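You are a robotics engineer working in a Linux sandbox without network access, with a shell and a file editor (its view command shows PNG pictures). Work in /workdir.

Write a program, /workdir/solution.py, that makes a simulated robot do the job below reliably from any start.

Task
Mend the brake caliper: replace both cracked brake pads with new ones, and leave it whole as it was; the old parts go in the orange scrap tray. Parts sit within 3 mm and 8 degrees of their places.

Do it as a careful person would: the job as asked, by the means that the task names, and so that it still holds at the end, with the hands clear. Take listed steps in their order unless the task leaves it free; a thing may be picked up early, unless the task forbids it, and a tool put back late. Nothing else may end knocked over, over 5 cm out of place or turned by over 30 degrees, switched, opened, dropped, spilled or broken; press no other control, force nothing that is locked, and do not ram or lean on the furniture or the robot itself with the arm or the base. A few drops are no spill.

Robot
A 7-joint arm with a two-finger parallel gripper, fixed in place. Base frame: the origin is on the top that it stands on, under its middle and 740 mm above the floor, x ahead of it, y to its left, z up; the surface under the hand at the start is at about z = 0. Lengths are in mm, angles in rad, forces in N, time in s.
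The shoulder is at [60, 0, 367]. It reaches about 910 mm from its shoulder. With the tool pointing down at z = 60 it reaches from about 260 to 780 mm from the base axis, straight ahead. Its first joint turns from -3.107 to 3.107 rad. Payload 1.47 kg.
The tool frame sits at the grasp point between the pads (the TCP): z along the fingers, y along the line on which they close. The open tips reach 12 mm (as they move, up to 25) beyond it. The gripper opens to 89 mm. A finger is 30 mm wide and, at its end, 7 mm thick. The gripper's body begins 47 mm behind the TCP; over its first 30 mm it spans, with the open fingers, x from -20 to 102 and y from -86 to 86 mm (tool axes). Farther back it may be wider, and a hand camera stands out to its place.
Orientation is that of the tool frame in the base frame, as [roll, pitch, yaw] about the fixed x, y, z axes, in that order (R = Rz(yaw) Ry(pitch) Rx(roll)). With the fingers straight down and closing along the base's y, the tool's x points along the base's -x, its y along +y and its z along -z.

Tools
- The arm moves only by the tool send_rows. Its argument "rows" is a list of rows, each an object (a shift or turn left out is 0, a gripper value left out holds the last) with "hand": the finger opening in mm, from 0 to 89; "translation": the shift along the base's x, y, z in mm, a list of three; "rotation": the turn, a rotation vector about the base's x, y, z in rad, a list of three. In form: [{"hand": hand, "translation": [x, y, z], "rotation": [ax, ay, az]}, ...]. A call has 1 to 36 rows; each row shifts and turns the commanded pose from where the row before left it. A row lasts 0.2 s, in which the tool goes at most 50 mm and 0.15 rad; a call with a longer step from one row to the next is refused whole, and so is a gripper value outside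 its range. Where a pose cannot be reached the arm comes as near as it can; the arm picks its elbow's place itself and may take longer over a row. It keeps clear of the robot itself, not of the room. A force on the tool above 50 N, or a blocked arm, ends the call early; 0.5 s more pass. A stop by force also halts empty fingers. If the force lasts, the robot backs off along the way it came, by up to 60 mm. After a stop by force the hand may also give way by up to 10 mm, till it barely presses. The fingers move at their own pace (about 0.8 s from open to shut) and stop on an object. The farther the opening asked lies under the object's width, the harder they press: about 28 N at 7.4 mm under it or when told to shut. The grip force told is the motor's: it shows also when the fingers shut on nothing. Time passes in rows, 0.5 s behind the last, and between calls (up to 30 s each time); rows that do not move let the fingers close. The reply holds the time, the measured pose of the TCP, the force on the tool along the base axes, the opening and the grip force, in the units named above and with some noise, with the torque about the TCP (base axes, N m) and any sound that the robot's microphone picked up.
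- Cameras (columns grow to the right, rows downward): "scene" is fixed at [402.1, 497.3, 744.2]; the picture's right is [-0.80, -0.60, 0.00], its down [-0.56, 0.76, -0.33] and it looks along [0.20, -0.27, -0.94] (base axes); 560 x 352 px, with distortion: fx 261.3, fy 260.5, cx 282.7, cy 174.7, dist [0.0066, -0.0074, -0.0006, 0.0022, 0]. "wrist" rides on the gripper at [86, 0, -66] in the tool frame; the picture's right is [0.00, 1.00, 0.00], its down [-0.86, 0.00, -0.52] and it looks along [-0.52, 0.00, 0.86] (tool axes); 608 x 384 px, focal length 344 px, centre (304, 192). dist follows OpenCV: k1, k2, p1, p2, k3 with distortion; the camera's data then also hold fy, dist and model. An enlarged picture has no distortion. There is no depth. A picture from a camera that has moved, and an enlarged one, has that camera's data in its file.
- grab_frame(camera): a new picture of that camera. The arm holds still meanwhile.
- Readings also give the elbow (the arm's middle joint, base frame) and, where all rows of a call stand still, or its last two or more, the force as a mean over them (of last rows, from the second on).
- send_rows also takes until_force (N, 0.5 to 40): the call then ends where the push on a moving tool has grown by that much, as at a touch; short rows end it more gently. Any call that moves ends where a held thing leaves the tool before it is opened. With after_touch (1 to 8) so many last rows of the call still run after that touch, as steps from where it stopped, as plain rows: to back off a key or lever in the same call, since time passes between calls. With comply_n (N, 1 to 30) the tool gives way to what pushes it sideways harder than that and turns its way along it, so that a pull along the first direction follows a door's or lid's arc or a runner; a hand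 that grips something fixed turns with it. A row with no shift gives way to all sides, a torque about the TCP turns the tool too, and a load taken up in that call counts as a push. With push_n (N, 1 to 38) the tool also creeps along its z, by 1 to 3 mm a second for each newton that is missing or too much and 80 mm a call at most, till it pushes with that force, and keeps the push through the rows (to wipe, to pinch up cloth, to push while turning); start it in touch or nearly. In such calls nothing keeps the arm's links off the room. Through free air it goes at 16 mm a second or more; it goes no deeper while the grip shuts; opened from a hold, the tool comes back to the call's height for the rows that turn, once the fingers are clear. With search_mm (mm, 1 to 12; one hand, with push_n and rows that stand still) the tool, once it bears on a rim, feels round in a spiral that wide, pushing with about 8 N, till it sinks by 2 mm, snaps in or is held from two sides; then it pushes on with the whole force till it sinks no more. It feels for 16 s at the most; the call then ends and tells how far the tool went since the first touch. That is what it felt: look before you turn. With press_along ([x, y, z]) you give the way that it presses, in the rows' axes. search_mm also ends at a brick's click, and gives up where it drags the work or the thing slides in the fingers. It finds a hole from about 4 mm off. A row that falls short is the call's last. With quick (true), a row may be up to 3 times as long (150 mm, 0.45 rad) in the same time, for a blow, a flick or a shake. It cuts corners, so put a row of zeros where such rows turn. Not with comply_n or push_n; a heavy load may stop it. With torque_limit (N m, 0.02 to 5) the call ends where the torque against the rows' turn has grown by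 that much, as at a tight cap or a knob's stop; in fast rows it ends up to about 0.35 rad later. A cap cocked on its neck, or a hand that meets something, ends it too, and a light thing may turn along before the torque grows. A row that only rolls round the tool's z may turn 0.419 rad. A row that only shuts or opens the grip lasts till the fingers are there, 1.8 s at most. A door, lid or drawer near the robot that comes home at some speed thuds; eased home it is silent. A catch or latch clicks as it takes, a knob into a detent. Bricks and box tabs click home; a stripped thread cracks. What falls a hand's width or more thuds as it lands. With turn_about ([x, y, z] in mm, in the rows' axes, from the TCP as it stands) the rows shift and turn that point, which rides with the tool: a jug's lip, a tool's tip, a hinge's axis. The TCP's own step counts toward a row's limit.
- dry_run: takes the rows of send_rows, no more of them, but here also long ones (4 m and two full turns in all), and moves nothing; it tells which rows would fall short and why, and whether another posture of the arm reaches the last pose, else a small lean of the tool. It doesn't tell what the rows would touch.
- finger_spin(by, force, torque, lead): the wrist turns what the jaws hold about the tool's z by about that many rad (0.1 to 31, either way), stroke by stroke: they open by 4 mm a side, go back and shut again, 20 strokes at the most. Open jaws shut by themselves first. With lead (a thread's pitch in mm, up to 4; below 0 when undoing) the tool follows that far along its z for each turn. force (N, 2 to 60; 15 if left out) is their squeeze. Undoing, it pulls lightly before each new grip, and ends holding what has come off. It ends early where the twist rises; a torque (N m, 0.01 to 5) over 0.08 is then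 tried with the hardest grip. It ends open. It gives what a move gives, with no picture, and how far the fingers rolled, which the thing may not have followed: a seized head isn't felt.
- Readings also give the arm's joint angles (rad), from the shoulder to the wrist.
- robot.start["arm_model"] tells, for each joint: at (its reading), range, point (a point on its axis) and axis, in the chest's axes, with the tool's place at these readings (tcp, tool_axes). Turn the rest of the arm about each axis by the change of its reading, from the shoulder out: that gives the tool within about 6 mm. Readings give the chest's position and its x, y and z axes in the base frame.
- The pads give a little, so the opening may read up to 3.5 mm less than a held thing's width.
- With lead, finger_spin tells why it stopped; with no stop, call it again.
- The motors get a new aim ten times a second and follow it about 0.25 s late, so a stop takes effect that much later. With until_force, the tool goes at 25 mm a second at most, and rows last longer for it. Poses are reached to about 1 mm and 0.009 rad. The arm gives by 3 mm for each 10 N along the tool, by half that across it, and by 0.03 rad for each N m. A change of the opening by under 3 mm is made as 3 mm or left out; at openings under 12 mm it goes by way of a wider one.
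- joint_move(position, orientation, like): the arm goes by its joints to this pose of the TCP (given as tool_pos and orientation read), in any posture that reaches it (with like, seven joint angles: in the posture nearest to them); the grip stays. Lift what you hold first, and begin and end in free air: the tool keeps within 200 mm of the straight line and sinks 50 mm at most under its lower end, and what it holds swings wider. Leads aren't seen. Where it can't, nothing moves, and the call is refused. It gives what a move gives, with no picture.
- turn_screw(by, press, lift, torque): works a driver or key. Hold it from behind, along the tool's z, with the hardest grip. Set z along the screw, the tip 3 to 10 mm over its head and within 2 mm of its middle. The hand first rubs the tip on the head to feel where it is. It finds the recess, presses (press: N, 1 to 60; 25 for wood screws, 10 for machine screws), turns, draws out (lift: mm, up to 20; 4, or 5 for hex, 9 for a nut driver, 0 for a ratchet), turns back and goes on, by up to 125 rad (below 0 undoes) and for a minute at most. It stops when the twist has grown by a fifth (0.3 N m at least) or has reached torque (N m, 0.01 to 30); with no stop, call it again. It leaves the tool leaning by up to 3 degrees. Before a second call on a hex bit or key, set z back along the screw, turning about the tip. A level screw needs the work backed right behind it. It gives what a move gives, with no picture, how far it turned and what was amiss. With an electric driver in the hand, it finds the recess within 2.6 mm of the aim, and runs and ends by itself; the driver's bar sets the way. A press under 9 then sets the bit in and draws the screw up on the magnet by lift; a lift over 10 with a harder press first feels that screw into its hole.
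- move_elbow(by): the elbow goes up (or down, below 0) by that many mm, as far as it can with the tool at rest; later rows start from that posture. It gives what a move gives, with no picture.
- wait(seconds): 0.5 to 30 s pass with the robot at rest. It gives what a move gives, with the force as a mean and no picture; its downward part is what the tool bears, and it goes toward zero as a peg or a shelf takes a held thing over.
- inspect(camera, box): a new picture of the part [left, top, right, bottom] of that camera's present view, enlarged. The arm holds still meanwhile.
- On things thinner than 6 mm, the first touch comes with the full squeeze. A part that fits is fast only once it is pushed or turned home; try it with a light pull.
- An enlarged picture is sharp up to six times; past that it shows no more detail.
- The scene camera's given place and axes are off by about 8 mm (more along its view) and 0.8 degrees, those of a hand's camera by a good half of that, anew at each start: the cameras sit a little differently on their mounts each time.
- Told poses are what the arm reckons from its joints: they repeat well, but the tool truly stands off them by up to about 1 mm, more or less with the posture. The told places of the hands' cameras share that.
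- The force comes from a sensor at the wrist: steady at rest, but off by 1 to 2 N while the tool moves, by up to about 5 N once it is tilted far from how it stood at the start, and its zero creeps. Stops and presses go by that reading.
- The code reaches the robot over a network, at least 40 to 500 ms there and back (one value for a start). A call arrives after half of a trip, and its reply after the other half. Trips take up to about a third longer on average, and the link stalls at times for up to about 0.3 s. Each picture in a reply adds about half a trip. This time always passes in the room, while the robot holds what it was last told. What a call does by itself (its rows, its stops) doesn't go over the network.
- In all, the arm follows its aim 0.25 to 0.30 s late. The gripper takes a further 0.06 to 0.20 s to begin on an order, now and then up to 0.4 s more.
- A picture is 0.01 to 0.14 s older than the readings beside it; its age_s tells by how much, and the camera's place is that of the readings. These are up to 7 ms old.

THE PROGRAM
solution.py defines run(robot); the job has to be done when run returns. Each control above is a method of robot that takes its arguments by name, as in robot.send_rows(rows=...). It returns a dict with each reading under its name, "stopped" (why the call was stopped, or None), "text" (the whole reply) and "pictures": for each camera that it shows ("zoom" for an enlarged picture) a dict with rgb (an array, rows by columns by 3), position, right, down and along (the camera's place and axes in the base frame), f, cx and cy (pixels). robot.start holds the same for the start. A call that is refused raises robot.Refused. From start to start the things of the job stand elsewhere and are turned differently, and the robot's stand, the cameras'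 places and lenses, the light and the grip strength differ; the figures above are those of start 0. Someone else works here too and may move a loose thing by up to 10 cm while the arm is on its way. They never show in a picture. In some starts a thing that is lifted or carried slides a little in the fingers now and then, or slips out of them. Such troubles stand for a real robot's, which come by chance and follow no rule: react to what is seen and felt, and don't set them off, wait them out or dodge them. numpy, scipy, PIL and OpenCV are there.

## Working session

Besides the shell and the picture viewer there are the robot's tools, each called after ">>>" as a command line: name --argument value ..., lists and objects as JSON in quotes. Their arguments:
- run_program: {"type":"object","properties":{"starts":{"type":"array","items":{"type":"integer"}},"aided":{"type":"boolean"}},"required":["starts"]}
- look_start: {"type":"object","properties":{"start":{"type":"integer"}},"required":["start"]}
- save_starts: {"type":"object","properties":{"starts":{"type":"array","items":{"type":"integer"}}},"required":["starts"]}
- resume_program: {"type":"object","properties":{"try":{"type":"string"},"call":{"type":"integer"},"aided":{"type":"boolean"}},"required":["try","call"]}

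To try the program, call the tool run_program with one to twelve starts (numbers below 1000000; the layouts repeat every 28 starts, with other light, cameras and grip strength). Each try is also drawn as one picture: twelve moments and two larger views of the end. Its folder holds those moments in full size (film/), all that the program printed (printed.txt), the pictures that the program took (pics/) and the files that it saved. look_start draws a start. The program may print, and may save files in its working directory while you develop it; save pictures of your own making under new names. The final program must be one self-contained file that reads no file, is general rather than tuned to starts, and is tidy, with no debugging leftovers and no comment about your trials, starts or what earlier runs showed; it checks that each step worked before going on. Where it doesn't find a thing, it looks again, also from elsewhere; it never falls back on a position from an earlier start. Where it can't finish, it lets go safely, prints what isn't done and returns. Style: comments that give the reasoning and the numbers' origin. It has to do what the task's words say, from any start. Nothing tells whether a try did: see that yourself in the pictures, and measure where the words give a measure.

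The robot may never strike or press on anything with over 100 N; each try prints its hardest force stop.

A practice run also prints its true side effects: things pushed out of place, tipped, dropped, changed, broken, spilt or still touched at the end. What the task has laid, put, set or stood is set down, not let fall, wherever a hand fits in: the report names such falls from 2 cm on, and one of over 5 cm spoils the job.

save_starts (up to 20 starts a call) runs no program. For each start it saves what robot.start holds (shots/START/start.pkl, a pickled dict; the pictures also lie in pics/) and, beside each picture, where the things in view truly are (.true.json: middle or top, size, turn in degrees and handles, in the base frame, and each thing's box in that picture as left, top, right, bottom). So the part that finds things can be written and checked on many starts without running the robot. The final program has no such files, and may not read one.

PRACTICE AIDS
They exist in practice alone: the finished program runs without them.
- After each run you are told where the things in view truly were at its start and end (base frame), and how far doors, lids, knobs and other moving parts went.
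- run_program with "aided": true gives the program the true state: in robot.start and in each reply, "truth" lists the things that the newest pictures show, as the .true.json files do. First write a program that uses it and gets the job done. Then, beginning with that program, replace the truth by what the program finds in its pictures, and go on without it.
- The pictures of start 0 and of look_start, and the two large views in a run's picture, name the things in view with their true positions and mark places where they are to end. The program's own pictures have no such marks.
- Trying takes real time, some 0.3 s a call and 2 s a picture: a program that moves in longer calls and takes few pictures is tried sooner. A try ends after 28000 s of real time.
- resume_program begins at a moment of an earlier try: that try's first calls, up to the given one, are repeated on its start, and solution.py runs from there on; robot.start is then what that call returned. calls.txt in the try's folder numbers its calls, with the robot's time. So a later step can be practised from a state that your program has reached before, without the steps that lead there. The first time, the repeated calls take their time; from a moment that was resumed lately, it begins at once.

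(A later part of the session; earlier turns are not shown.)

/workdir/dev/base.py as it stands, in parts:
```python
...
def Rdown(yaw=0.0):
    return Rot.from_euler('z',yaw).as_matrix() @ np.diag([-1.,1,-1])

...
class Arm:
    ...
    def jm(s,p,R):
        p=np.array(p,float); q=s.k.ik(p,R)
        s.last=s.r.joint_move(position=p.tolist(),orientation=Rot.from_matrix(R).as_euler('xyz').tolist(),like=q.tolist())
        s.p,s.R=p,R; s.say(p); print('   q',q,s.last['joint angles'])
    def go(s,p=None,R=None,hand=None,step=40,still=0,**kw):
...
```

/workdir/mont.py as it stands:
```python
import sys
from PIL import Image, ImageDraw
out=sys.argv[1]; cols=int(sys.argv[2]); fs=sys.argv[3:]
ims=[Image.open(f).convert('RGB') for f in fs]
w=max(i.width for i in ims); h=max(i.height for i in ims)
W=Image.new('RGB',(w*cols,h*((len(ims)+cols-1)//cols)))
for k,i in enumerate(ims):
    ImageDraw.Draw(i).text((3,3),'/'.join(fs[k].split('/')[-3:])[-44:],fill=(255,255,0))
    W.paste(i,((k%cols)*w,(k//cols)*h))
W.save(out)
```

```bash
cd /workdir/runs/006_start1; cat printed.txt; python3 ../../mont.py ../../m.png 3 a[1-9].png
```

```text
go [420. 182. 220.] -> [420.1, 181.3, 219.5] [3.141, 0.0, 1.573] F [-0.2, 0.1, 0.0] T [-0.02, -0.03, 0.0] op 88.8 0.1 stop None t 2.3 
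   q [ 0.47 -0.06  0.    2.44  0.    0.76 -1.1 ] [0.429, -0.056, 0.037, 2.443, 0.003, 0.754, -1.108]
go [420. 182. 130.] -> [420.1, 182.3, 129.9] [-3.138, 0.002, 1.573] F [0.0, 0.0, 0.2] T [0.01, -0.01, 0.0] op 34.0 0.2 stop None t 4.1 {'mean force': [0.27, 0.18, -0.22]}
go [420. 182. 100.] -> [420.2, 182.0, 100.8] [-3.14, 0.0, 1.573] F [0.5, 0.0, 1.5] T [0.04, -0.04, 0.0] op 34.4 0.5 stop None t 7.0 {'mean force': [0.2, -0.12, 1.5]}
go [420. 182. 100.] -> [420.3, 182.1, 101.2] [3.141, -0.002, 1.572] F [-0.3, -0.2, 4.1] T [0.05, -0.01, 0.01] op 15.6 27.6 stop None t 9.3 {'mean force': [-0.12, -0.13, 3.91]}
     TRUE {'name': 'pad pin', 'centre': [420.0, 222.0, 90.0], 'yaw': 0.0, 'tilt': 90, 'foot_top_z': [81.0, 98.0]}
     TRUE {'name': 'cracked brake pad', 'centre': [420.0, 223.0, 78.0], 'yaw': 0.0, 'tilt': 1, 'foot_top_z': [38.0, 118.0]}
     TRUE {'name': 'cracked brake pad', 'centre': [420.0, 237.0, 78.0], 'yaw': 180.0, 'tilt': 1, 'foot_top_z': [38.0, 118.0]}
go [420. 181. 100.] -> [420.3, 181.9, 101.2] [3.141, -0.002, 1.572] F [0.3, 1.1, 2.8] T [0.05, 0.0, 0.01] op 15.6 27.7 stop None t 11.2 {'mean force': [0.29, 1.21, 2.76]}
go [420. 180. 100.] -> [419.8, 180.7, 101.0] [3.141, -0.002, 1.572] F [0.1, 1.0, 2.8] T [0.04, -0.01, 0.0] op 15.6 28.7 stop None t 12.8 {'mean force': [0.17, 0.95, 2.79]}
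go [420. 179. 100.] -> [419.8, 180.2, 101.0] [3.141, -0.002, 1.572] F [0.5, 1.2, 3.0] T [0.06, 0.0, -0.01] op 15.6 28.0 stop None t 14.4 {'mean force': [0.46, 1.24, 2.94]}
go [420. 178. 100.] -> [419.7, 178.5, 100.8] [3.141, -0.003, 1.572] F [0.6, 1.2, 3.0] T [0.06, 0.0, -0.01] op 15.6 27.6 stop None t 15.9 {'mean force': [0.66, 1.19, 2.88]}
go [420. 176. 100.] -> [419.8, 176.6, 101.0] [3.141, -0.003, 1.572] F [0.3, 1.1, 3.0] T [0.1, -0.02, -0.01] op 15.6 27.8 stop None t 17.6 {'mean force': [0.12, 1.14, 3.25]}
go [420. 174. 100.] -> [420.3, 174.8, 100.9] [3.141, -0.003, 1.572] F [0.1, 1.2, 3.0] T [0.07, -0.03, 0.0] op 15.6 28.4 stop None t 19.1 {'mean force': [0.01, 1.19, 3.14]}
go [420. 170. 100.] -> [420.3, 170.4, 100.8] [3.141, -0.003, 1.572] F [0.0, 1.4, 3.2] T [0.06, 0.0, 0.0] op 15.6 28.1 stop None t 20.7 {'mean force': [-0.04, 1.23, 3.27]}
go [420. 162. 100.] -> [420.1, 163.1, 100.7] [3.141, -0.003, 1.574] F [-0.1, 1.1, 2.8] T [0.09, -0.01, 0.0] op 15.6 28.2 stop None t 22.5 {'mean force': [-0.1, 1.1, 2.94]}
go [420. 152. 100.] -> [419.9, 152.0, 100.2] [-3.14, 0.0, 1.573] F [0.4, -0.2, 0.3] T [0.01, -0.02, -0.02] op 15.6 27.8 stop None t 24.5 {'mean force': [0.53, 0.05, 0.39]}
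go [420. 142. 100.] -> [419.8, 142.3, 100.0] [-3.14, 0.0, 1.573] F [-0.3, -0.1, 0.1] T [0.03, -0.06, 0.0] op 15.6 27.6 stop None t 26.4 {'mean force': [-0.16, -0.01, 0.04]}
go [420.  134.5 100. ] -> [420.1, 134.9, 99.8] [-3.14, 0.0, 1.573] F [-0.2, 0.1, 0.3] T [0.02, -0.05, 0.0] op 15.6 28.3 stop None t 28.2 {'mean force': [-0.13, 0.08, 0.22]}
     TRUE {'name': 'pad pin', 'centre': [420.0, 174.0, 89.0], 'yaw': 0.0, 'tilt': 91, 'foot_top_z': [80.0, 98.0]}
     TRUE {'name': 'cracked brake pad', 'centre': [420.0, 223.0, 78.0], 'yaw': 0.0, 'tilt': 1, 'foot_top_z': [38.0, 118.0]}
     TRUE {'name': 'cracked brake pad', 'centre': [420.0, 237.0, 78.0], 'yaw': 180.0, 'tilt': 1, 'foot_top_z': [38.0, 118.0]}
     TRUE {'name': 'brake caliper', 'centre': [420.0, 230.0, 51.0], 'yaw': 0.0, 'tilt': 0, 'foot_top_z': [4.0, 98.0]}
go [420.  134.5  97. ] -> [420.1, 134.3, 97.8] [-3.14, -0.005, 1.573] F [0.0, 0.2, 2.1] T [0.17, -0.03, 0.0] op 15.6 28.0 stop None t 30.6 {'mean force': [-0.23, 0.54, 2.46]}
go [420.  134.5  97. ] -> [420.3, 134.4, 96.8] [-3.14, -0.004, 1.573] F [-0.2, -0.1, 0.0] T [0.01, -0.03, 0.01] op 22.4 0.0 stop None t 32.4 {'mean force': [-0.16, -0.17, 0.37]}
     TRUE {'name': 'pad pin', 'centre': [420.0, 174.0, 88.0], 'yaw': 0.0, 'tilt': 94, 'foot_top_z': [77.0, 99.0]}
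     TRUE {'name': 'cracked brake pad', 'centre': [420.0, 223.0, 78.0], 'yaw': 0.0, 'tilt': 1, 'foot_top_z': [38.0, 118.0]}
     TRUE {'name': 'cracked brake pad', 'centre': [420.0, 237.0, 78.0], 'yaw': 180.0, 'tilt': 1, 'foot_top_z': [38.0, 118.0]}
go [420.  134.5  97. ] -> [420.2, 134.4, 96.7] [-3.14, -0.004, 1.573] F [0.0, -0.1, 0.0] T [0.01, -0.01, 0.01] op 34.4 0.0 stop None t 34.8 {'mean force': [-0.16, -0.15, 0.1]}
go [420.  134.5 157. ] -> [419.6, 134.4, 157.0] [-3.14, -0.004, 1.573] F [-0.1, 0.1, -0.1] T [-0.01, -0.02, 0.0] op 34.4 0.0 stop None t 36.5 {'mean force': [-0.34, -0.06, 0.17]}
     TRUE {'name': 'pad pin', 'centre': [420.0, 174.0, 88.0], 'yaw': 0.0, 'tilt': 94, 'foot_top_z': [77.0, 99.0]}
     TRUE {'name': 'cracked brake pad', 'centre': [420.0, 223.0, 78.0], 'yaw': 0.0, 'tilt': 1, 'foot_top_z': [38.0, 118.0]}
     TRUE {'name': 'cracked brake pad', 'centre': [420.0, 237.0, 78.0], 'yaw': 180.0, 'tilt': 1, 'foot_top_z': [38.0, 118.0]}
     TRUE {'name': 'pad pin', 'centre': [420.0, 174.0, 88.0], 'yaw': 0.0, 'tilt': 94, 'foot_top_z': [77.0, 99.0]}
     TRUE {'name': 'cracked brake pad', 'centre': [420.0, 223.0, 78.0], 'yaw': 0.0, 'tilt': 1, 'foot_top_z': [38.0, 118.0]}
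     TRUE {'name': 'cracked brake pad', 'centre': [420.0, 237.0, 78.0], 'yaw': 180.0, 'tilt': 1, 'foot_top_z': [38.0, 118.0]}
go [420.  134.5 157. ] -> [419.6, 134.4, 156.8] [-3.14, -0.004, 1.573] F [0.0, 0.0, -0.1] T [0.0, -0.01, 0.0] op 0.0 21.0 stop None t 60.1 {'mean force': [-0.06, 0.0, -0.09]}
go [420.  134.5 157. ] -> [419.6, 134.4, 156.8] [-3.14, -0.004, 1.573] F [-0.1, -0.1, 0.0] T [0.02, -0.02, 0.0] op 12.0 0.1 stop None t 62.2 {'mean force': [-0.06, -0.01, -0.08]}
```

View /workdir/m.png

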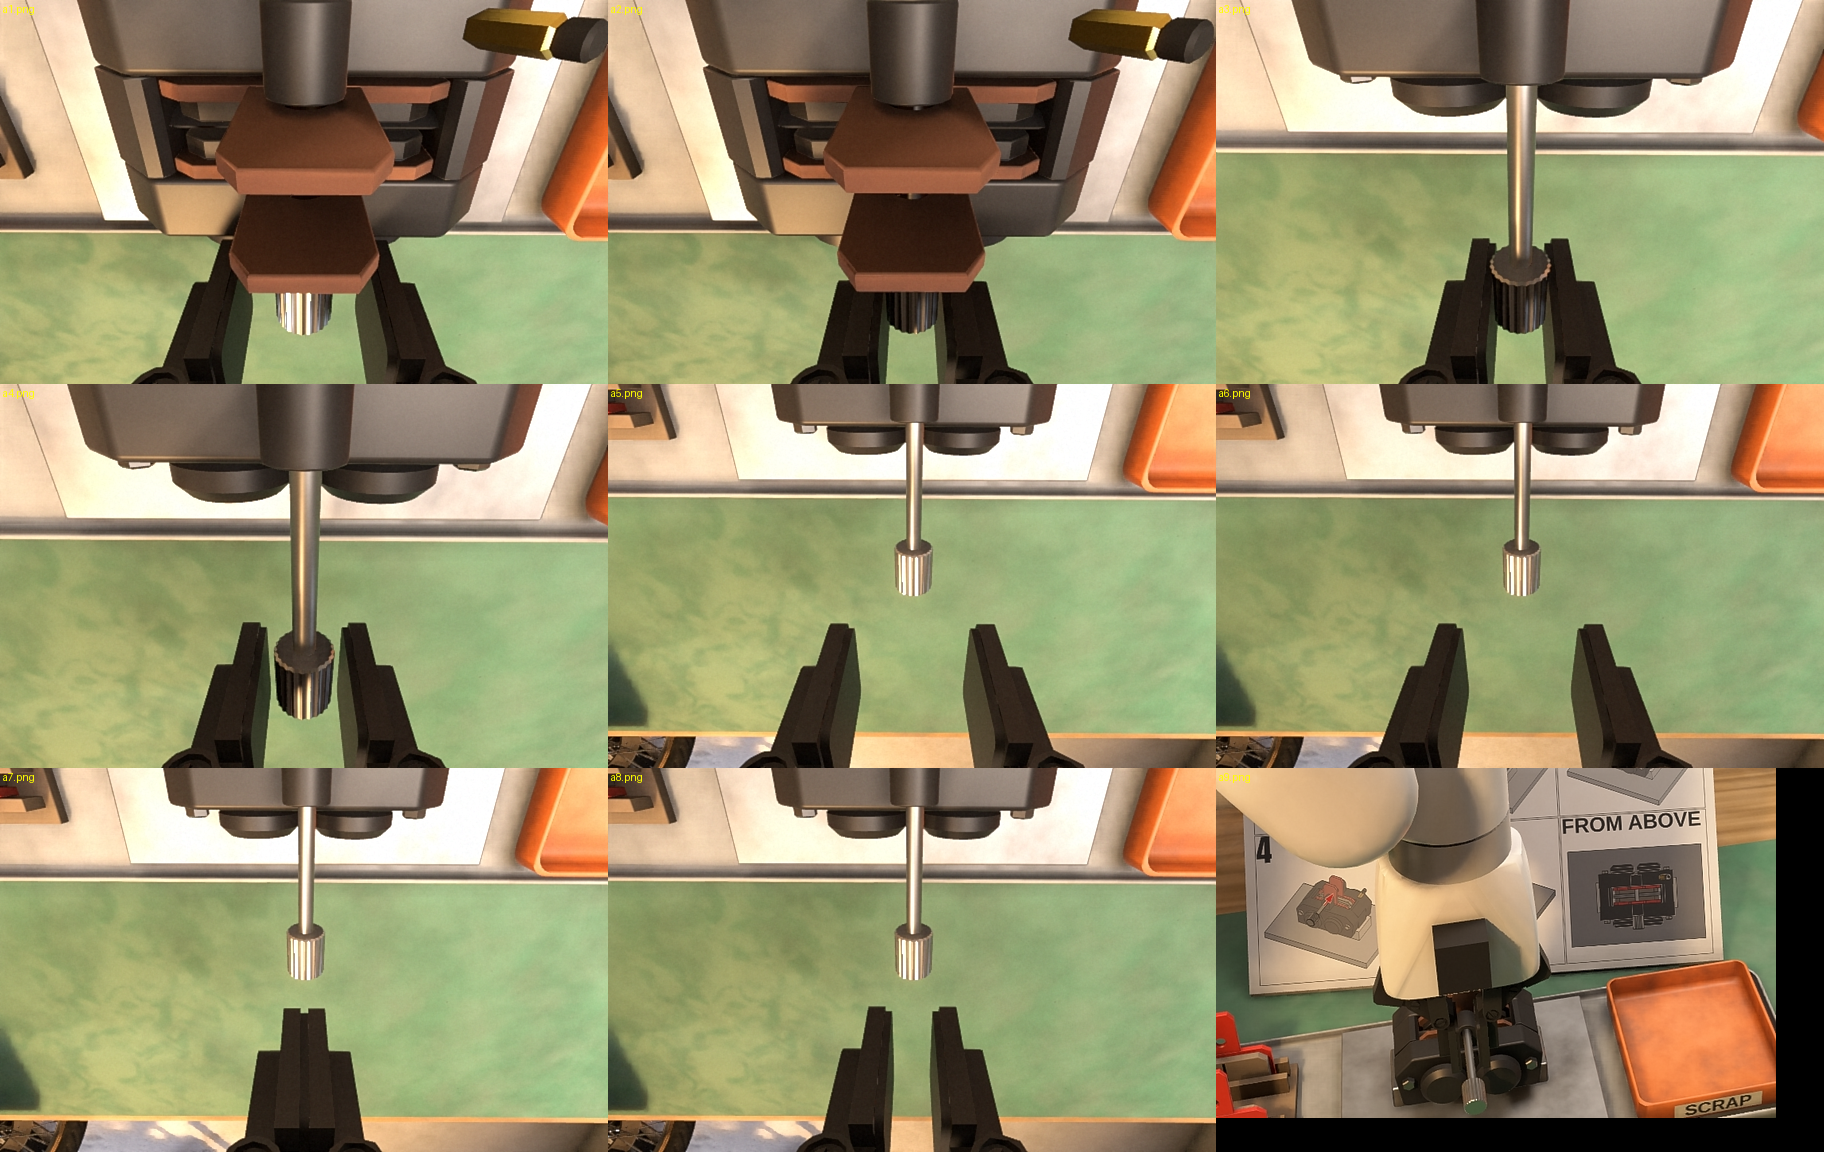

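```bash
cd /workdir; cat > dev/e4.py <<'E'
def run(robot):
    a=Arm(robot); h=np.pi/2
    T=robot.start['truth']
    cr=[t for t in T if 'cracked' in t['name']]; pin=[t for t in T if 'pad pin' in t['name']][0]
    yaw=np.radians(pin['yaw']); C=np.mean([t['centre'] for t in cr],0)*[1,1,0]
    if abs(yaw)>.1: C=np.array([389.1,-63.5,0])
    Q=Rot.from_euler('z',yaw).as_matrix(); W=lambda *p: C+Q@np.array(p,float)
    state={}
    def say(p):
        l=a.last
        print('t%5.1f'%l['clock'],Q.T@(p-C),Q.T@(l['tool_pos']-C),'F',Q.T@l.get('mean force',l['force']),'T',Q.T@l['wrist_torque'],'op',l['opening'],l['gripper_force'],l['stopped'] or '',[x for x in l['text'].split('\n') if x.split(':')[0] not in l] or '',l.get('sound',''))
        tr(l['truth'])
    def tr(T):
        for t in T:
            if any(n in t['name'] for n in ('pad','tray','caliper')):
                k=(t['name'],tuple(np.round(Q.T@(t['centre']-C)).tolist()),round(t['yaw']-np.degrees(yaw)),t['tilt'])
                if k not in state: state[k]=1; print('          TRUE',k)
    a.say=say; tr(T)
    def shot(n): a.shot(n); tr(a.truth)
    a.jm(W(0,-48,220),Rdown(yaw-h))
    a.go(W(0,-48,130),hand=30)
    a.go(W(0,-48,105),step=10,still=1,until_force=5)
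    a.go(hand=0,still=2)
    a.go(W(0,-48-47.5,105),step=5,still=1)
    a.go(W(0,-48-47.5,103),still=2)
    a.go(hand=26,still=1)
    a.go(W(0,-48-47.5,200))
    a.jm(W(0,-10,200),Rdown(yaw-2*h)); shot('a')
    for s in (-1,1):
        a.go(W(0,10*s,200),hand=12)
        a.go(W(0,10*s,150))
        a.go(W(0,10*s,126),step=10,still=2,until_force=5)
        a.go(hand=0,still=2)
        a.go(W(0,10*s,186),step=8,still=2); shot(f'old{s}')
        a.go(W(185,30*s,186))
        a.go(W(185,30*s,106))
        a.go(W(185,30*s,90),step=3,until_force=3)
        a.go(hand=30,still=1)
        a.go(W(185,30*s,200)); shot(f'scrap{s}')
    for s in (-1,1):
        a.go(W(-185,33.3*s,200),hand=14); shot(f'rack{s}')
        a.go(W(-185,33.3*s,125))
        a.go(W(-185,33.3*s,100),step=10,still=2,until_force=5)
        a.go(hand=0,still=2)
        a.go(W(-185,33.3*s,130),step=8)
        a.go(W(-185,33.3*s,190),still=2); shot(f'new{s}')
        a.go(W(0,10*s,190))
        a.go(W(0,10*s,174),still=2); shot(f'over{s}')
        a.go(W(0,10*s,122),step=4,until_force=5); shot(f'in{s}')
        a.go(hand=12,still=1)
        a.go(W(0,10*s,200)); shot(f'done{s}')
    a.jm(W(0,-48-47.5,200),Rdown(yaw-h))
    a.go(W(0,-48-47.5,130),hand=30)
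    a.go(W(0,-48-47.5,101.5),step=10,still=1,until_force=5)
    a.go(hand=0,still=2)
    a.go(W(0,-48-47.5,105),still=2); shot('pin')
    a.go(W(0,-46,105),step=4,until_force=8); shot('pin2')
    a.go(hand=26,still=1)
    a.go(W(0,-48,220)); shot('end')
E
cat dev/base.py dev/e4.py > solution.py
```

```text
(no output)
```

>>> run_program --starts '[1,15,23,2]' --aided true

```text
start 1: the program ran to its end; ended at 116 s after 77 calls; force stops 0; side effects: none; picture: runs/007_start1/film.png
truly, at the start (base frame, mm): new brake pad middle [235.0, 201.0, 52.0], turned 0.0 degrees; new brake pad middle [235.0, 259.0, 52.0], turned 180.0 degrees; pad pin middle [420.0, 222.0, 90.0], turned 0.0 degrees; cracked brake pad middle [420.0, 223.0, 78.0], turned 0.0 degrees; cracked brake pad middle [420.0, 237.0, 78.0], turned 180.0 degrees; scrap top [605.0, 230.0, 8.0], turned 0.0 degrees; pad rack middle [235.0, 230.0, 16.0], turned 0.0 degrees; brake caliper middle [420.0, 230.0, 51.0], turned 0.0 degrees; leaflet middle [460.0, 449.0, 133.0], turned -7.0 degrees; grey job tray middle [420.0, 230.0, 6.0], turned 0.0 degrees; yellow cloth middle [8.0, 316.0, 23.0], its own corners [[-89.0, 282.0, 1.0], [9.0, 366.0, 1.0], [121.0, 286.0, 1.0], [87.0, 313.0, 19.0]], 18% lying open
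truly, at the end (base frame, mm): new brake pad middle [420.0, 223.0, 78.0], turned 0.0 degrees; new brake pad middle [420.0, 237.0, 78.0], turned 180.0 degrees; pad pin middle [420.0, 222.0, 90.0], turned 0.0 degrees; cracked brake pad middle [605.0, 248.0, 13.0], turned 0.0 degrees; cracked brake pad middle [607.0, 212.0, 23.0], turned -180.0 degrees; scrap top [605.0, 230.0, 8.0], turned 0.0 degrees; brake caliper middle [420.0, 230.0, 51.0], turned 0.0 degrees; grey job tray middle [420.0, 230.0, 6.0], turned 0.0 degrees; pad rack middle [235.0, 230.0, 16.0], turned 0.0 degrees; orange scrap tray middle [605.0, 230.0, 17.0], turned 0.0 degrees; leaflet middle [460.0, 449.0, 133.0], turned -7.0 degrees; adjuster nut middle [780.0, 36.0, 13.0], turned 0.0 degrees
 ('new brake pad', (-185.0, 30.0, 52.0), 180, 0)
t 85.0 [-185.    33.3  130. ] [-184.8   33.7  129.7] F [-0.3  0.2 -1.5] T [-0.03 -0.04  0.  ] op 4.0 26.1   
          TRUE ('new brake pad', (-185.0, 31.0, 81.0), 180, 0)
t 86.6 [-185.    33.3  190. ] [-184.8   34.1  190.1] F [-0.34 -0.21 -0.92] T [ 0.   -0.01  0.  ] op 4.0 25.7   
          TRUE ('new brake pad', (-185.0, 31.0, 142.0), 180, 0)
          TRUE ('new brake pad', (-185.0, 31.0, 141.0), 180, 0)
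t 89.5 [  0.  10. 190.] [ -0.5  11.  190.4] F [-0.2  0.  -1.3] T [ 0.   -0.03  0.  ] op 4.0 26.4   
          TRUE ('new brake pad', (-1.0, 8.0, 142.0), 180, 0)
t 91.7 [  0.  10. 174.] [  0.1  10.2 174. ] F [-0.09  0.04 -1.26] T [0.03 0.   0.01] op 4.0 26.3   
          TRUE ('new brake pad', (0.0, 7.0, 125.0), 180, 0)
          TRUE ('new brake pad', (-1.0, 7.0, 125.0), 180, 0)
t 95.6 [  0.  10. 122.] [  0.8  10.9 126.6] F [0.3 0.1 0.1] T [ 0.03 -0.06  0.01] op 4.0 26.2 stopped in row 13: the force on the tool changed by as much as was asked; the commanded pose now lies on the row's line, as far along as the tool got  
          TRUE ('new brake pad', (0.0, 8.0, 78.0), 180, 0)
t 97.5 [  0.8  10.9 126.6] [  0.6  10.2 126.6] F [-0.29  0.46  0.13] T [-0.01 -0.04  0.  ] op 12.0 0.0   
          TRUE ('new brake pad', (0.0, -8.0, 78.0), 0, 1)
          TRUE ('new brake pad', (0.0, 7.0, 78.0), 180, 1)
t 98.7 [  0.  10. 200.] [ -1.    9.7 200.2] F [-0.2  0.2 -0.3] T [-0.01 -0.04  0.  ] op 12.0 0.0   
t102.0 [  0.  -95.5 200. ] [  0.3 -95.8 200. ] F [-0.2  0.1 -0.1] T [-0.01 -0.02  0.01] op 12.0 0.1   
   q [ 0.36 -0.07 -0.    2.53  0.    0.69 -1.21] [0.183, -0.073, 0.173, 2.529, 0.023, 0.682, -1.237]
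t103.2 [  0.  -95.5 130. ] [ -0.5 -95.4 129.7] F [-0.3  0.1 -0.2] T [-0.01 -0.03  0.  ] op 30.0 0.0   
t105.4 [  0.  -95.5 101.5] [ -0.2 -95.4 101.3] F [0.  0.1 0.1] T [-0.02  0.    0.01] op 30.0 0.1   
t107.4 [  0.  -95.5 101.5] [ -0.2 -95.4 101.4] F [0.1  0.14 0.15] T [ 0.   -0.03 -0.03] op 15.6 27.3   
t108.8 [  0.  -95.5 105. ] [ -0.3 -95.7 105.1] F [ 0.06  0.11 -1.34] T [-0.13 -0.03 -0.01] op 15.6 27.7   
          TRUE ('pad pin', (0.0, -56.0, 90.0), 0, 91)
t112.5 [  0. -46. 105.] [  0.4 -47.2 105.3] F [-0.6 -2.7  0.7] T [-0.03 -0.02  0.01] op 15.6 27.3   
          TRUE ('pad pin', (0.0, -8.0, 90.0), 0, 91)
t114.4 [  0. -46. 105.] [  0.6 -46.3 105.3] F [-0.31 -0.56  0.14] T [ 0.02 -0.02  0.01] op 26.0 0.1   
t115.8 [  0. -48. 220.] [ -0.6 -47.9 219.8] F [-0.4  0.1  0.1] T [ 0.   -0.06  0.01] op 26.0 0.0

start 15: the program ran to its end; ended at 128 s after 77 calls; force stops 0; side effects: none; picture: runs/007_start15/film.png
truly, at the start (base frame, mm): new brake pad middle [185.0, 151.0, 52.0], turned 0.0 degrees; new brake pad middle [185.0, 209.0, 52.0], turned 180.0 degrees; pad pin middle [370.0, 172.0, 90.0], turned 0.0 degrees; cracked brake pad middle [370.0, 173.0, 78.0], turned 0.0 degrees; cracked brake pad middle [370.0, 187.0, 78.0], turned 180.0 degrees; scrap top [555.0, 180.0, 8.0], turned 0.0 degrees
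truly, at the end (base frame, mm): new brake pad middle [370.0, 173.0, 78.0], turned 0.0 degrees; new brake pad middle [370.0, 187.0, 78.0], turned -180.0 degrees; pad pin middle [370.0, 155.0, 90.0], turned -1.0 degrees; cracked brake pad middle [555.0, 197.0, 13.0], turned 0.0 degrees; cracked brake pad middle [556.0, 163.0, 23.0], turned -180.0 degrees; scrap top [555.0, 180.0, 8.0], turned 0.0 degrees; brake caliper middle [370.0, 180.0, 51.0], turned 0.0 degrees; grey job tray middle [370.0, 180.0, 6.0], turned 0.0 degrees; pad rack middle [185.0, 180.0, 16.0], turned 0.0 degrees; orange scrap tray middle [555.0, 180.0, 17.0], turned 0.0 degrees; leaflet middle [445.0, 407.0, 133.0], turned 1.0 degrees; adjuster nut middle [730.0, -14.0, 13.0], turned 0.0 degrees
3   
          TRUE ('new brake pad', (-185.0, 31.0, 82.0), -180, 0)
t 95.6 [-185.    33.3  190. ] [-184.8   33.4  190. ] F [-0.62 -0.31 -0.68] T [-0.01 -0.06  0.  ] op 3.9 26.1   
          TRUE ('new brake pad', (-185.0, 30.0, 142.0), -180, 0)
t 98.8 [  0.  10. 190.] [ -0.2  11.  190.2] F [-0.4  0.1 -1.3] T [-0.01 -0.07  0.  ] op 3.9 25.9   
          TRUE ('new brake pad', (0.0, 8.0, 142.0), -180, 0)
t100.3 [  0.  10. 174.] [ -0.6  10.2 174.6] F [-0.06  0.1  -1.4 ] T [-0.01 -0.04  0.  ] op 3.9 26.3   
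          TRUE ('new brake pad', (-1.0, 7.0, 126.0), -180, 0)
t104.4 [  0.  10. 122.] [ -0.4  10.9 126.4] F [-0.1 -0.2  0.6] T [-0.01  0.01  0.  ] op 3.9 26.3 stopped in row 13: the force on the tool changed by as much as was asked; the commanded pose now lies on the row's line, as far along as the tool got  
          TRUE ('new brake pad', (0.0, 8.0, 78.0), -180, 0)
t106.4 [ -0.4  10.9 126.4] [ -0.4  10.9 126.4] F [-0.24  0.01  0.24] T [ 0.   -0.05 -0.01] op 12.1 0.0   
          TRUE ('new brake pad', (0.0, -8.0, 78.0), 0, 0)
          TRUE ('new brake pad', (0.0, 7.0, 78.0), -180, 0)
t108.5 [  0.  10. 200.] [  0.9   8.8 198.8] F [-0.2  0.   0.1] T [ 0.   -0.03 -0.01] op 12.1 0.1   
t113.0 [  0.  -95.5 200. ] [  0.4 -95.2 199.4] F [-0.2  0.   0. ] T [ 0.   -0.04 -0.01] op 12.1 0.0   
   q [ 0.27 -0.28 -0.    2.74 -0.    0.68 -1.3 ] [0.276, -0.279, -0.012, 2.74, 0.0, 0.681, -1.304]
t114.2 [  0.  -95.5 130. ] [  0.2 -95.7 129.9] F [-0.2  0.2 -0.2] T [-0.04 -0.02 -0.01] op 30.0 0.0   
t116.5 [  0.  -95.5 101.5] [  0.1 -95.7 101.9] F [-0.4  0.   0. ] T [-0.01 -0.06 -0.01] op 30.0 0.1   
t118.3 [  0.  -95.5 101.5] [  0.1 -95.7 101.9] F [-0.2   0.04  0.09] T [-0.01 -0.06 -0.03] op 16.0 27.9   
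t119.8 [  0.  -95.5 105. ] [  0.1 -95.9 104.1] F [-0.56 -0.03 -1.96] T [-0.19 -0.03  0.05] op 15.6 27.8   
          TRUE ('pad pin', (0.0, -56.0, 89.0), 0, 92)
          TRUE ('pad pin', (0.0, -56.0, 90.0), 0, 91)
t123.2 [  0. -46. 105.] [ -0.1 -65.1 104.9] F [-0.3  0.2 -0.2] T [-0.04 -0.06 -0.01] op 15.6 28.6 stopped in row 10: the force on the tool changed by as much as was asked; the commanded pose now lies on the row's line, as far along as the tool got  
          TRUE ('pad pin', (0.0, -25.0, 90.0), 0, 91)
t125.4 [ -0.1 -65.1 104.9] [  0.  -65.3 104.9] F [-0.23  0.15  0.01] T [-0.03 -0.04 -0.01] op 26.5 0.1   
          TRUE ('pad pin', (0.0, -25.0, 90.0), -1, 91)
t126.8 [  0. -48. 220.] [ -0.2 -48.  219.8] F [-0.3  0.4  0. ] T [-0.05 -0.05 -0.01] op 26.5 0.0

start 23: the program ran to its end; ended at 117 s after 77 calls; force stops 0; side effects: none; picture: runs/007_start23/film.png
truly, at the start (base frame, mm): new brake pad middle [238.0, 47.0, 52.0], turned -45.0 degrees; new brake pad middle [278.0, 88.0, 52.0], turned 135.0 degrees; pad pin middle [383.0, -69.0, 90.0], turned -45.0 degrees; cracked brake pad middle [384.0, -69.0, 78.0], turned -45.0 degrees; cracked brake pad middle [394.0, -58.0, 78.0], turned 135.0 degrees; scrap top [520.0, -194.0, 8.0], turned -45.0 degrees; orange scrap tray middle [520.0, -194.0, 17.0], turned -45.0 degrees; brake caliper middle [389.0, -63.0, 51.0], turned -45.0 degrees; adjuster nut middle [506.0, -455.0, 13.0], turned -45.0 degrees; grey job tray middle [389.0, -63.0, 6.0], turned -45.0 degrees; inner release ramp middle [568.0, -430.0, 12.0], turned 110.0 degrees
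truly, at the end (base frame, mm): new brake pad middle [238.0, 47.0, 52.0], turned -45.0 degrees; new brake pad middle [368.0, -186.0, 15.0], turned 144.0 degrees; pad pin middle [371.0, -82.0, 90.0], turned -44.0 degrees; cracked brake pad middle [532.0, -183.0, 13.0], turned -45.0 degrees; cracked brake pad middle [507.0, -209.0, 23.0], turned 135.0 degrees; scrap top [520.0, -194.0, 8.0], turned -45.0 degrees; brake caliper middle [389.0, -63.0, 51.0], turned -45.0 degrees; grey job tray middle [389.0, -63.0, 6.0], turned -45.0 degrees; pad rack middle [258.0, 67.0, 16.0], turned -45.0 degrees; orange scrap tray middle [520.0, -194.0, 17.0], turned -45.0 degrees; leaflet middle [681.0, 54.0, 133.0], turned -29.0 degrees; adjuster nut middle [506.0, -455.0, 13.0], turned -45.0 degrees
91] T [-0.02  0.08  0.  ] op 4.0 21.3   
          TRUE ('new brake pad', (-185.0, 31.0, 143.0), 180, 0)
          TRUE ('new brake pad', (-185.0, 31.0, 142.0), 180, 0)
t 91.3 [ -0.  10. 190.] [ -0.57  11.03 197.2 ] F [ 0.07 -0.07 -1.3 ] T [0.01 0.02 0.  ] op 4.0 20.6   
          TRUE ('new brake pad', (-1.0, 8.0, 142.0), 180, 0)
t 92.7 [ -0.  10. 174.] [  3.96  13.44 191.5 ] F [-0.04 -1.99 17.81] T [-0.16  0.13  0.01] op 4.0 21.2   
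          TRUE ('new brake pad', (2.0, 9.0, 138.0), 180, 3)
          TRUE ('orange scrap tray', (185.0, 0.0, 16.0), 0, 0)
t 94.4 [ -0.  10. 122.] [  4.95  12.59 188.1 ] F [ 0.57 -0.14 -1.6 ] T [0.01 0.08 0.  ] op 4.0 21.0 stopped in row 3: the force on the tool changed by as much as was asked; the commanded pose now lies on the row's line, as far along as the tool got  
          TRUE ('new brake pad', (3.0, 9.0, 141.0), 180, 3)
t 97.0 [  4.95  12.59 188.1 ] [  5.66  12.3  188.3 ] F [ 0.5  -0.13 -0.41] T [0.03 0.06 0.  ] op 12.0 0.0   
          TRUE ('new brake pad', (-185.0, -29.0, 52.0), 0, 3)
          TRUE ('new brake pad', (72.0, -102.0, 15.0), 189, 75)
          TRUE ('pad pin', (-0.0, -56.0, 87.0), 0, 94)
t 98.0 [ -0.  10. 200.] [  0.07   9.83 200.2 ] F [ 0.35 -0.07 -0.2 ] T [-0.01  0.06  0.  ] op 12.0 0.0   
t101.5 [ -0.  -95.5 200. ] [ -0.14 -95.32 199.7 ] F [ 0.49 -0.07  0.  ] T [-0.01  0.08 -0.01] op 12.0 0.0   
   q [-0.46 -0.4   0.    2.83  0.    0.7  -1.25] [-0.442, -0.394, -0.026, 2.833, -0.014, 0.703, -1.241]
t103.5 [ -0.  -95.5 130. ] [  0.57 -95.18 131.  ] F [ 0.35 -0.21 -0.3 ] T [0.02 0.06 0.01] op 30.1 0.0   
t105.6 [ -0.  -95.5 101.5] [  0.64 -95.53 102.2 ] F [ 0.49 -0.07 -0.1 ] T [-0.01  0.08  0.  ] op 30.1 0.0   
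t107.4 [ -0.  -95.5 101.5] [  0.57 -95.6  102.2 ] F [ 0.51 -0.14 -0.04] T [ 0.03  0.08 -0.01] op 15.7 22.6   
t108.8 [ -0.  -95.5 105. ] [  0.21 -95.67 104.5 ] F [ 0.28  0.06 -2.17] T [-0.18  0.08  0.04] op 15.7 22.9   
          TRUE ('pad pin', (-0.0, -56.0, 89.0), 1, 92)
t112.0 [  0. -46. 105.] [  0.42 -65.2  105.6 ] F [ 0.71 -0.71 -0.3 ] T [-0.12  0.13  0.01] op 15.7 23.1 stopped in row 10: the force on the tool changed by as much as was asked; the commanded pose now lies on the row's line, as far along as the tool got  
          TRUE ('pad pin', (0.0, -26.0, 90.0), 1, 91)
t114.8 [  0.42 -65.2  105.6 ] [  0.28 -65.34 104.6 ] F [ 0.64 -0.02 -0.28] T [-0.    0.08  0.  ] op 26.4 0.1   
t116.3 [  0. -48. 220.] [ -0.78 -48.01 219.4 ] F [ 1.06  0.07 -0.3 ] T [-0.02  0.16 -0.01] op 26.4 0.1

start 2: the program ran to its end; ended at 134 s after 77 calls; force stops 0; side effects: none; picture: runs/007_start2/film.png
truly, at the start (base frame, mm): new brake pad middle [185.0, 201.0, 52.0], turned 0.0 degrees; new brake pad middle [185.0, 259.0, 52.0], turned 180.0 degrees; pad pin middle [370.0, 222.0, 90.0], turned 0.0 degrees; cracked brake pad middle [370.0, 223.0, 78.0], turned 0.0 degrees; cracked brake pad middle [370.0, 237.0, 78.0], turned 180.0 degrees; scrap top [555.0, 230.0, 8.0], turned 0.0 degrees; leaflet middle [434.0, 495.0, 133.0], turned 2.0 degrees; brake caliper middle [370.0, 230.0, 51.0], turned 0.0 degrees; grey job tray middle [370.0, 230.0, 6.0], turned 0.0 degrees; pad rack middle [185.0, 230.0, 16.0], turned 0.0 degrees; orange scrap tray middle [555.0, 230.0, 17.0], turned 0.0 degrees
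truly, at the end (base frame, mm): new brake pad middle [371.0, 223.0, 78.0], turned 0.0 degrees; new brake pad middle [370.0, 237.0, 78.0], turned -180.0 degrees; pad pin middle [370.0, 204.0, 90.0], turned 0.0 degrees; cracked brake pad middle [555.0, 246.0, 13.0], turned 0.0 degrees; cracked brake pad middle [556.0, 210.0, 23.0], turned -180.0 degrees; scrap top [555.0, 230.0, 8.0], turned 0.0 degrees; brake caliper middle [370.0, 230.0, 51.0], turned 0.0 degrees; grey job tray middle [370.0, 230.0, 6.0], turned 0.0 degrees; pad rack middle [185.0, 230.0, 16.0], turned 0.0 degrees; orange scrap tray middle [555.0, 230.0, 17.0], turned 0.0 degrees; leaflet middle [434.0, 495.0, 133.0], turned 2.0 degrees; adjuster nut middle [730.0, 36.0, 13.0], turned 0.0 degrees; inner release ramp middle [756.0, 97.0, 12.0], turned 155.0 degrees
 -0.01] op 3.9 22.7   
          TRUE ('new brake pad', (-185.0, 30.0, 82.0), 180, 0)
t100.2 [-185.    33.3  190. ] [-185.4   32.9  190.5] F [-0.26 -0.24 -0.83] T [ 0.    0.01 -0.01] op 3.9 22.5   
          TRUE ('new brake pad', (-185.0, 30.0, 142.0), 180, 0)
t103.5 [  0.  10. 190.] [ -1.8  10.2 190.5] F [ 0.3  0.1 -1.4] T [-0.01  0.05 -0.01] op 3.9 22.5   
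          TRUE ('new brake pad', (-1.0, 7.0, 142.0), 180, 0)
t106.0 [  0.  10. 174.] [ -0.3   9.9 173.7] F [ 0.03  0.13 -1.14] T [0.01 0.02 0.  ] op 3.9 22.1   
          TRUE ('new brake pad', (0.0, 6.0, 125.0), 180, 0)
          TRUE ('new brake pad', (0.0, 6.0, 126.0), 180, 0)
t110.4 [  0.  10. 122.] [  0.   10.2 126.5] F [0.5 0.9 0.3] T [ 0.   -0.01  0.01] op 3.9 22.5 stopped in row 13: the force on the tool changed by as much as was asked; the commanded pose now lies on the row's line, as far along as the tool got  
          TRUE ('new brake pad', (0.0, 7.0, 78.0), 180, 0)
t112.6 [  0.   10.2 126.5] [ -0.9  10.1 126.4] F [-0.35  2.06 -0.07] T [ 0.01  0.   -0.02] op 11.1 0.1   
          TRUE ('new brake pad', (1.0, -8.0, 78.0), 0, 1)
t114.0 [  0.  10. 200.] [ -0.4   9.2 200. ] F [-0.1  0.3 -0.1] T [-0.04  0.01 -0.02] op 12.0 0.1   
t117.9 [  0.  -95.5 200. ] [ -0.2 -95.5 200.3] F [-0.1  0.1  0. ] T [-0.02  0.   -0.01] op 12.0 0.1   
   q [ 0.41 -0.22  0.    2.68 -0.    0.68 -1.16] [0.401, -0.225, 0.009, 2.686, 0.0, 0.681, -1.164]
t119.4 [  0.  -95.5 130. ] [ -0.5 -95.8 129.6] F [0.3 0.1 0.1] T [-0.02  0.05  0.  ] op 30.0 0.1   
t121.7 [  0.  -95.5 101.5] [ -0.1 -95.4 101.9] F [0.2 0.1 0.1] T [-0.02  0.04  0.  ] op 30.0 0.0   
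t123.5 [  0.  -95.5 101.5] [  0.  -95.4 102. ] F [0.22 0.07 0.29] T [ 0.    0.01 -0.02] op 15.6 23.6   
t125.0 [  0.  -95.5 105. ] [ -0.2 -96.  104. ] F [-0.02 -0.27 -2.31] T [-0.18  0.    0.01] op 15.6 23.7   
          TRUE ('pad pin', (0.0, -57.0, 89.0), 0, 92)
t128.8 [  0. -46. 105.] [  0.2 -64.9 105.2] F [-0.1 -0.8  0.1] T [-0.14  0.04  0.01] op 15.6 23.5 stopped in row 11: the force on the tool changed by as much as was asked; the commanded pose now lies on the row's line, as far along as the tool got  
          TRUE ('new brake pad', (0.0, 7.0, 78.0), -180, 1)
          TRUE ('pad pin', (0.0, -26.0, 90.0), 0, 91)
t131.3 [  0.2 -64.9 105.2] [  0.1 -65.1 105. ] F [-0.03 -0.17  0.15] T [ 0.04 -0.01  0.  ] op 26.4 0.1   
          TRUE ('pad pin', (0.0, -26.0, 90.0), 0, 92)
t132.9 [  0. -48. 220.] [  0.  -48.3 219.9] F [ 0.  -0.1 -0.1] T [0.01 0.02 0.  ] op 26.4 0.0
```

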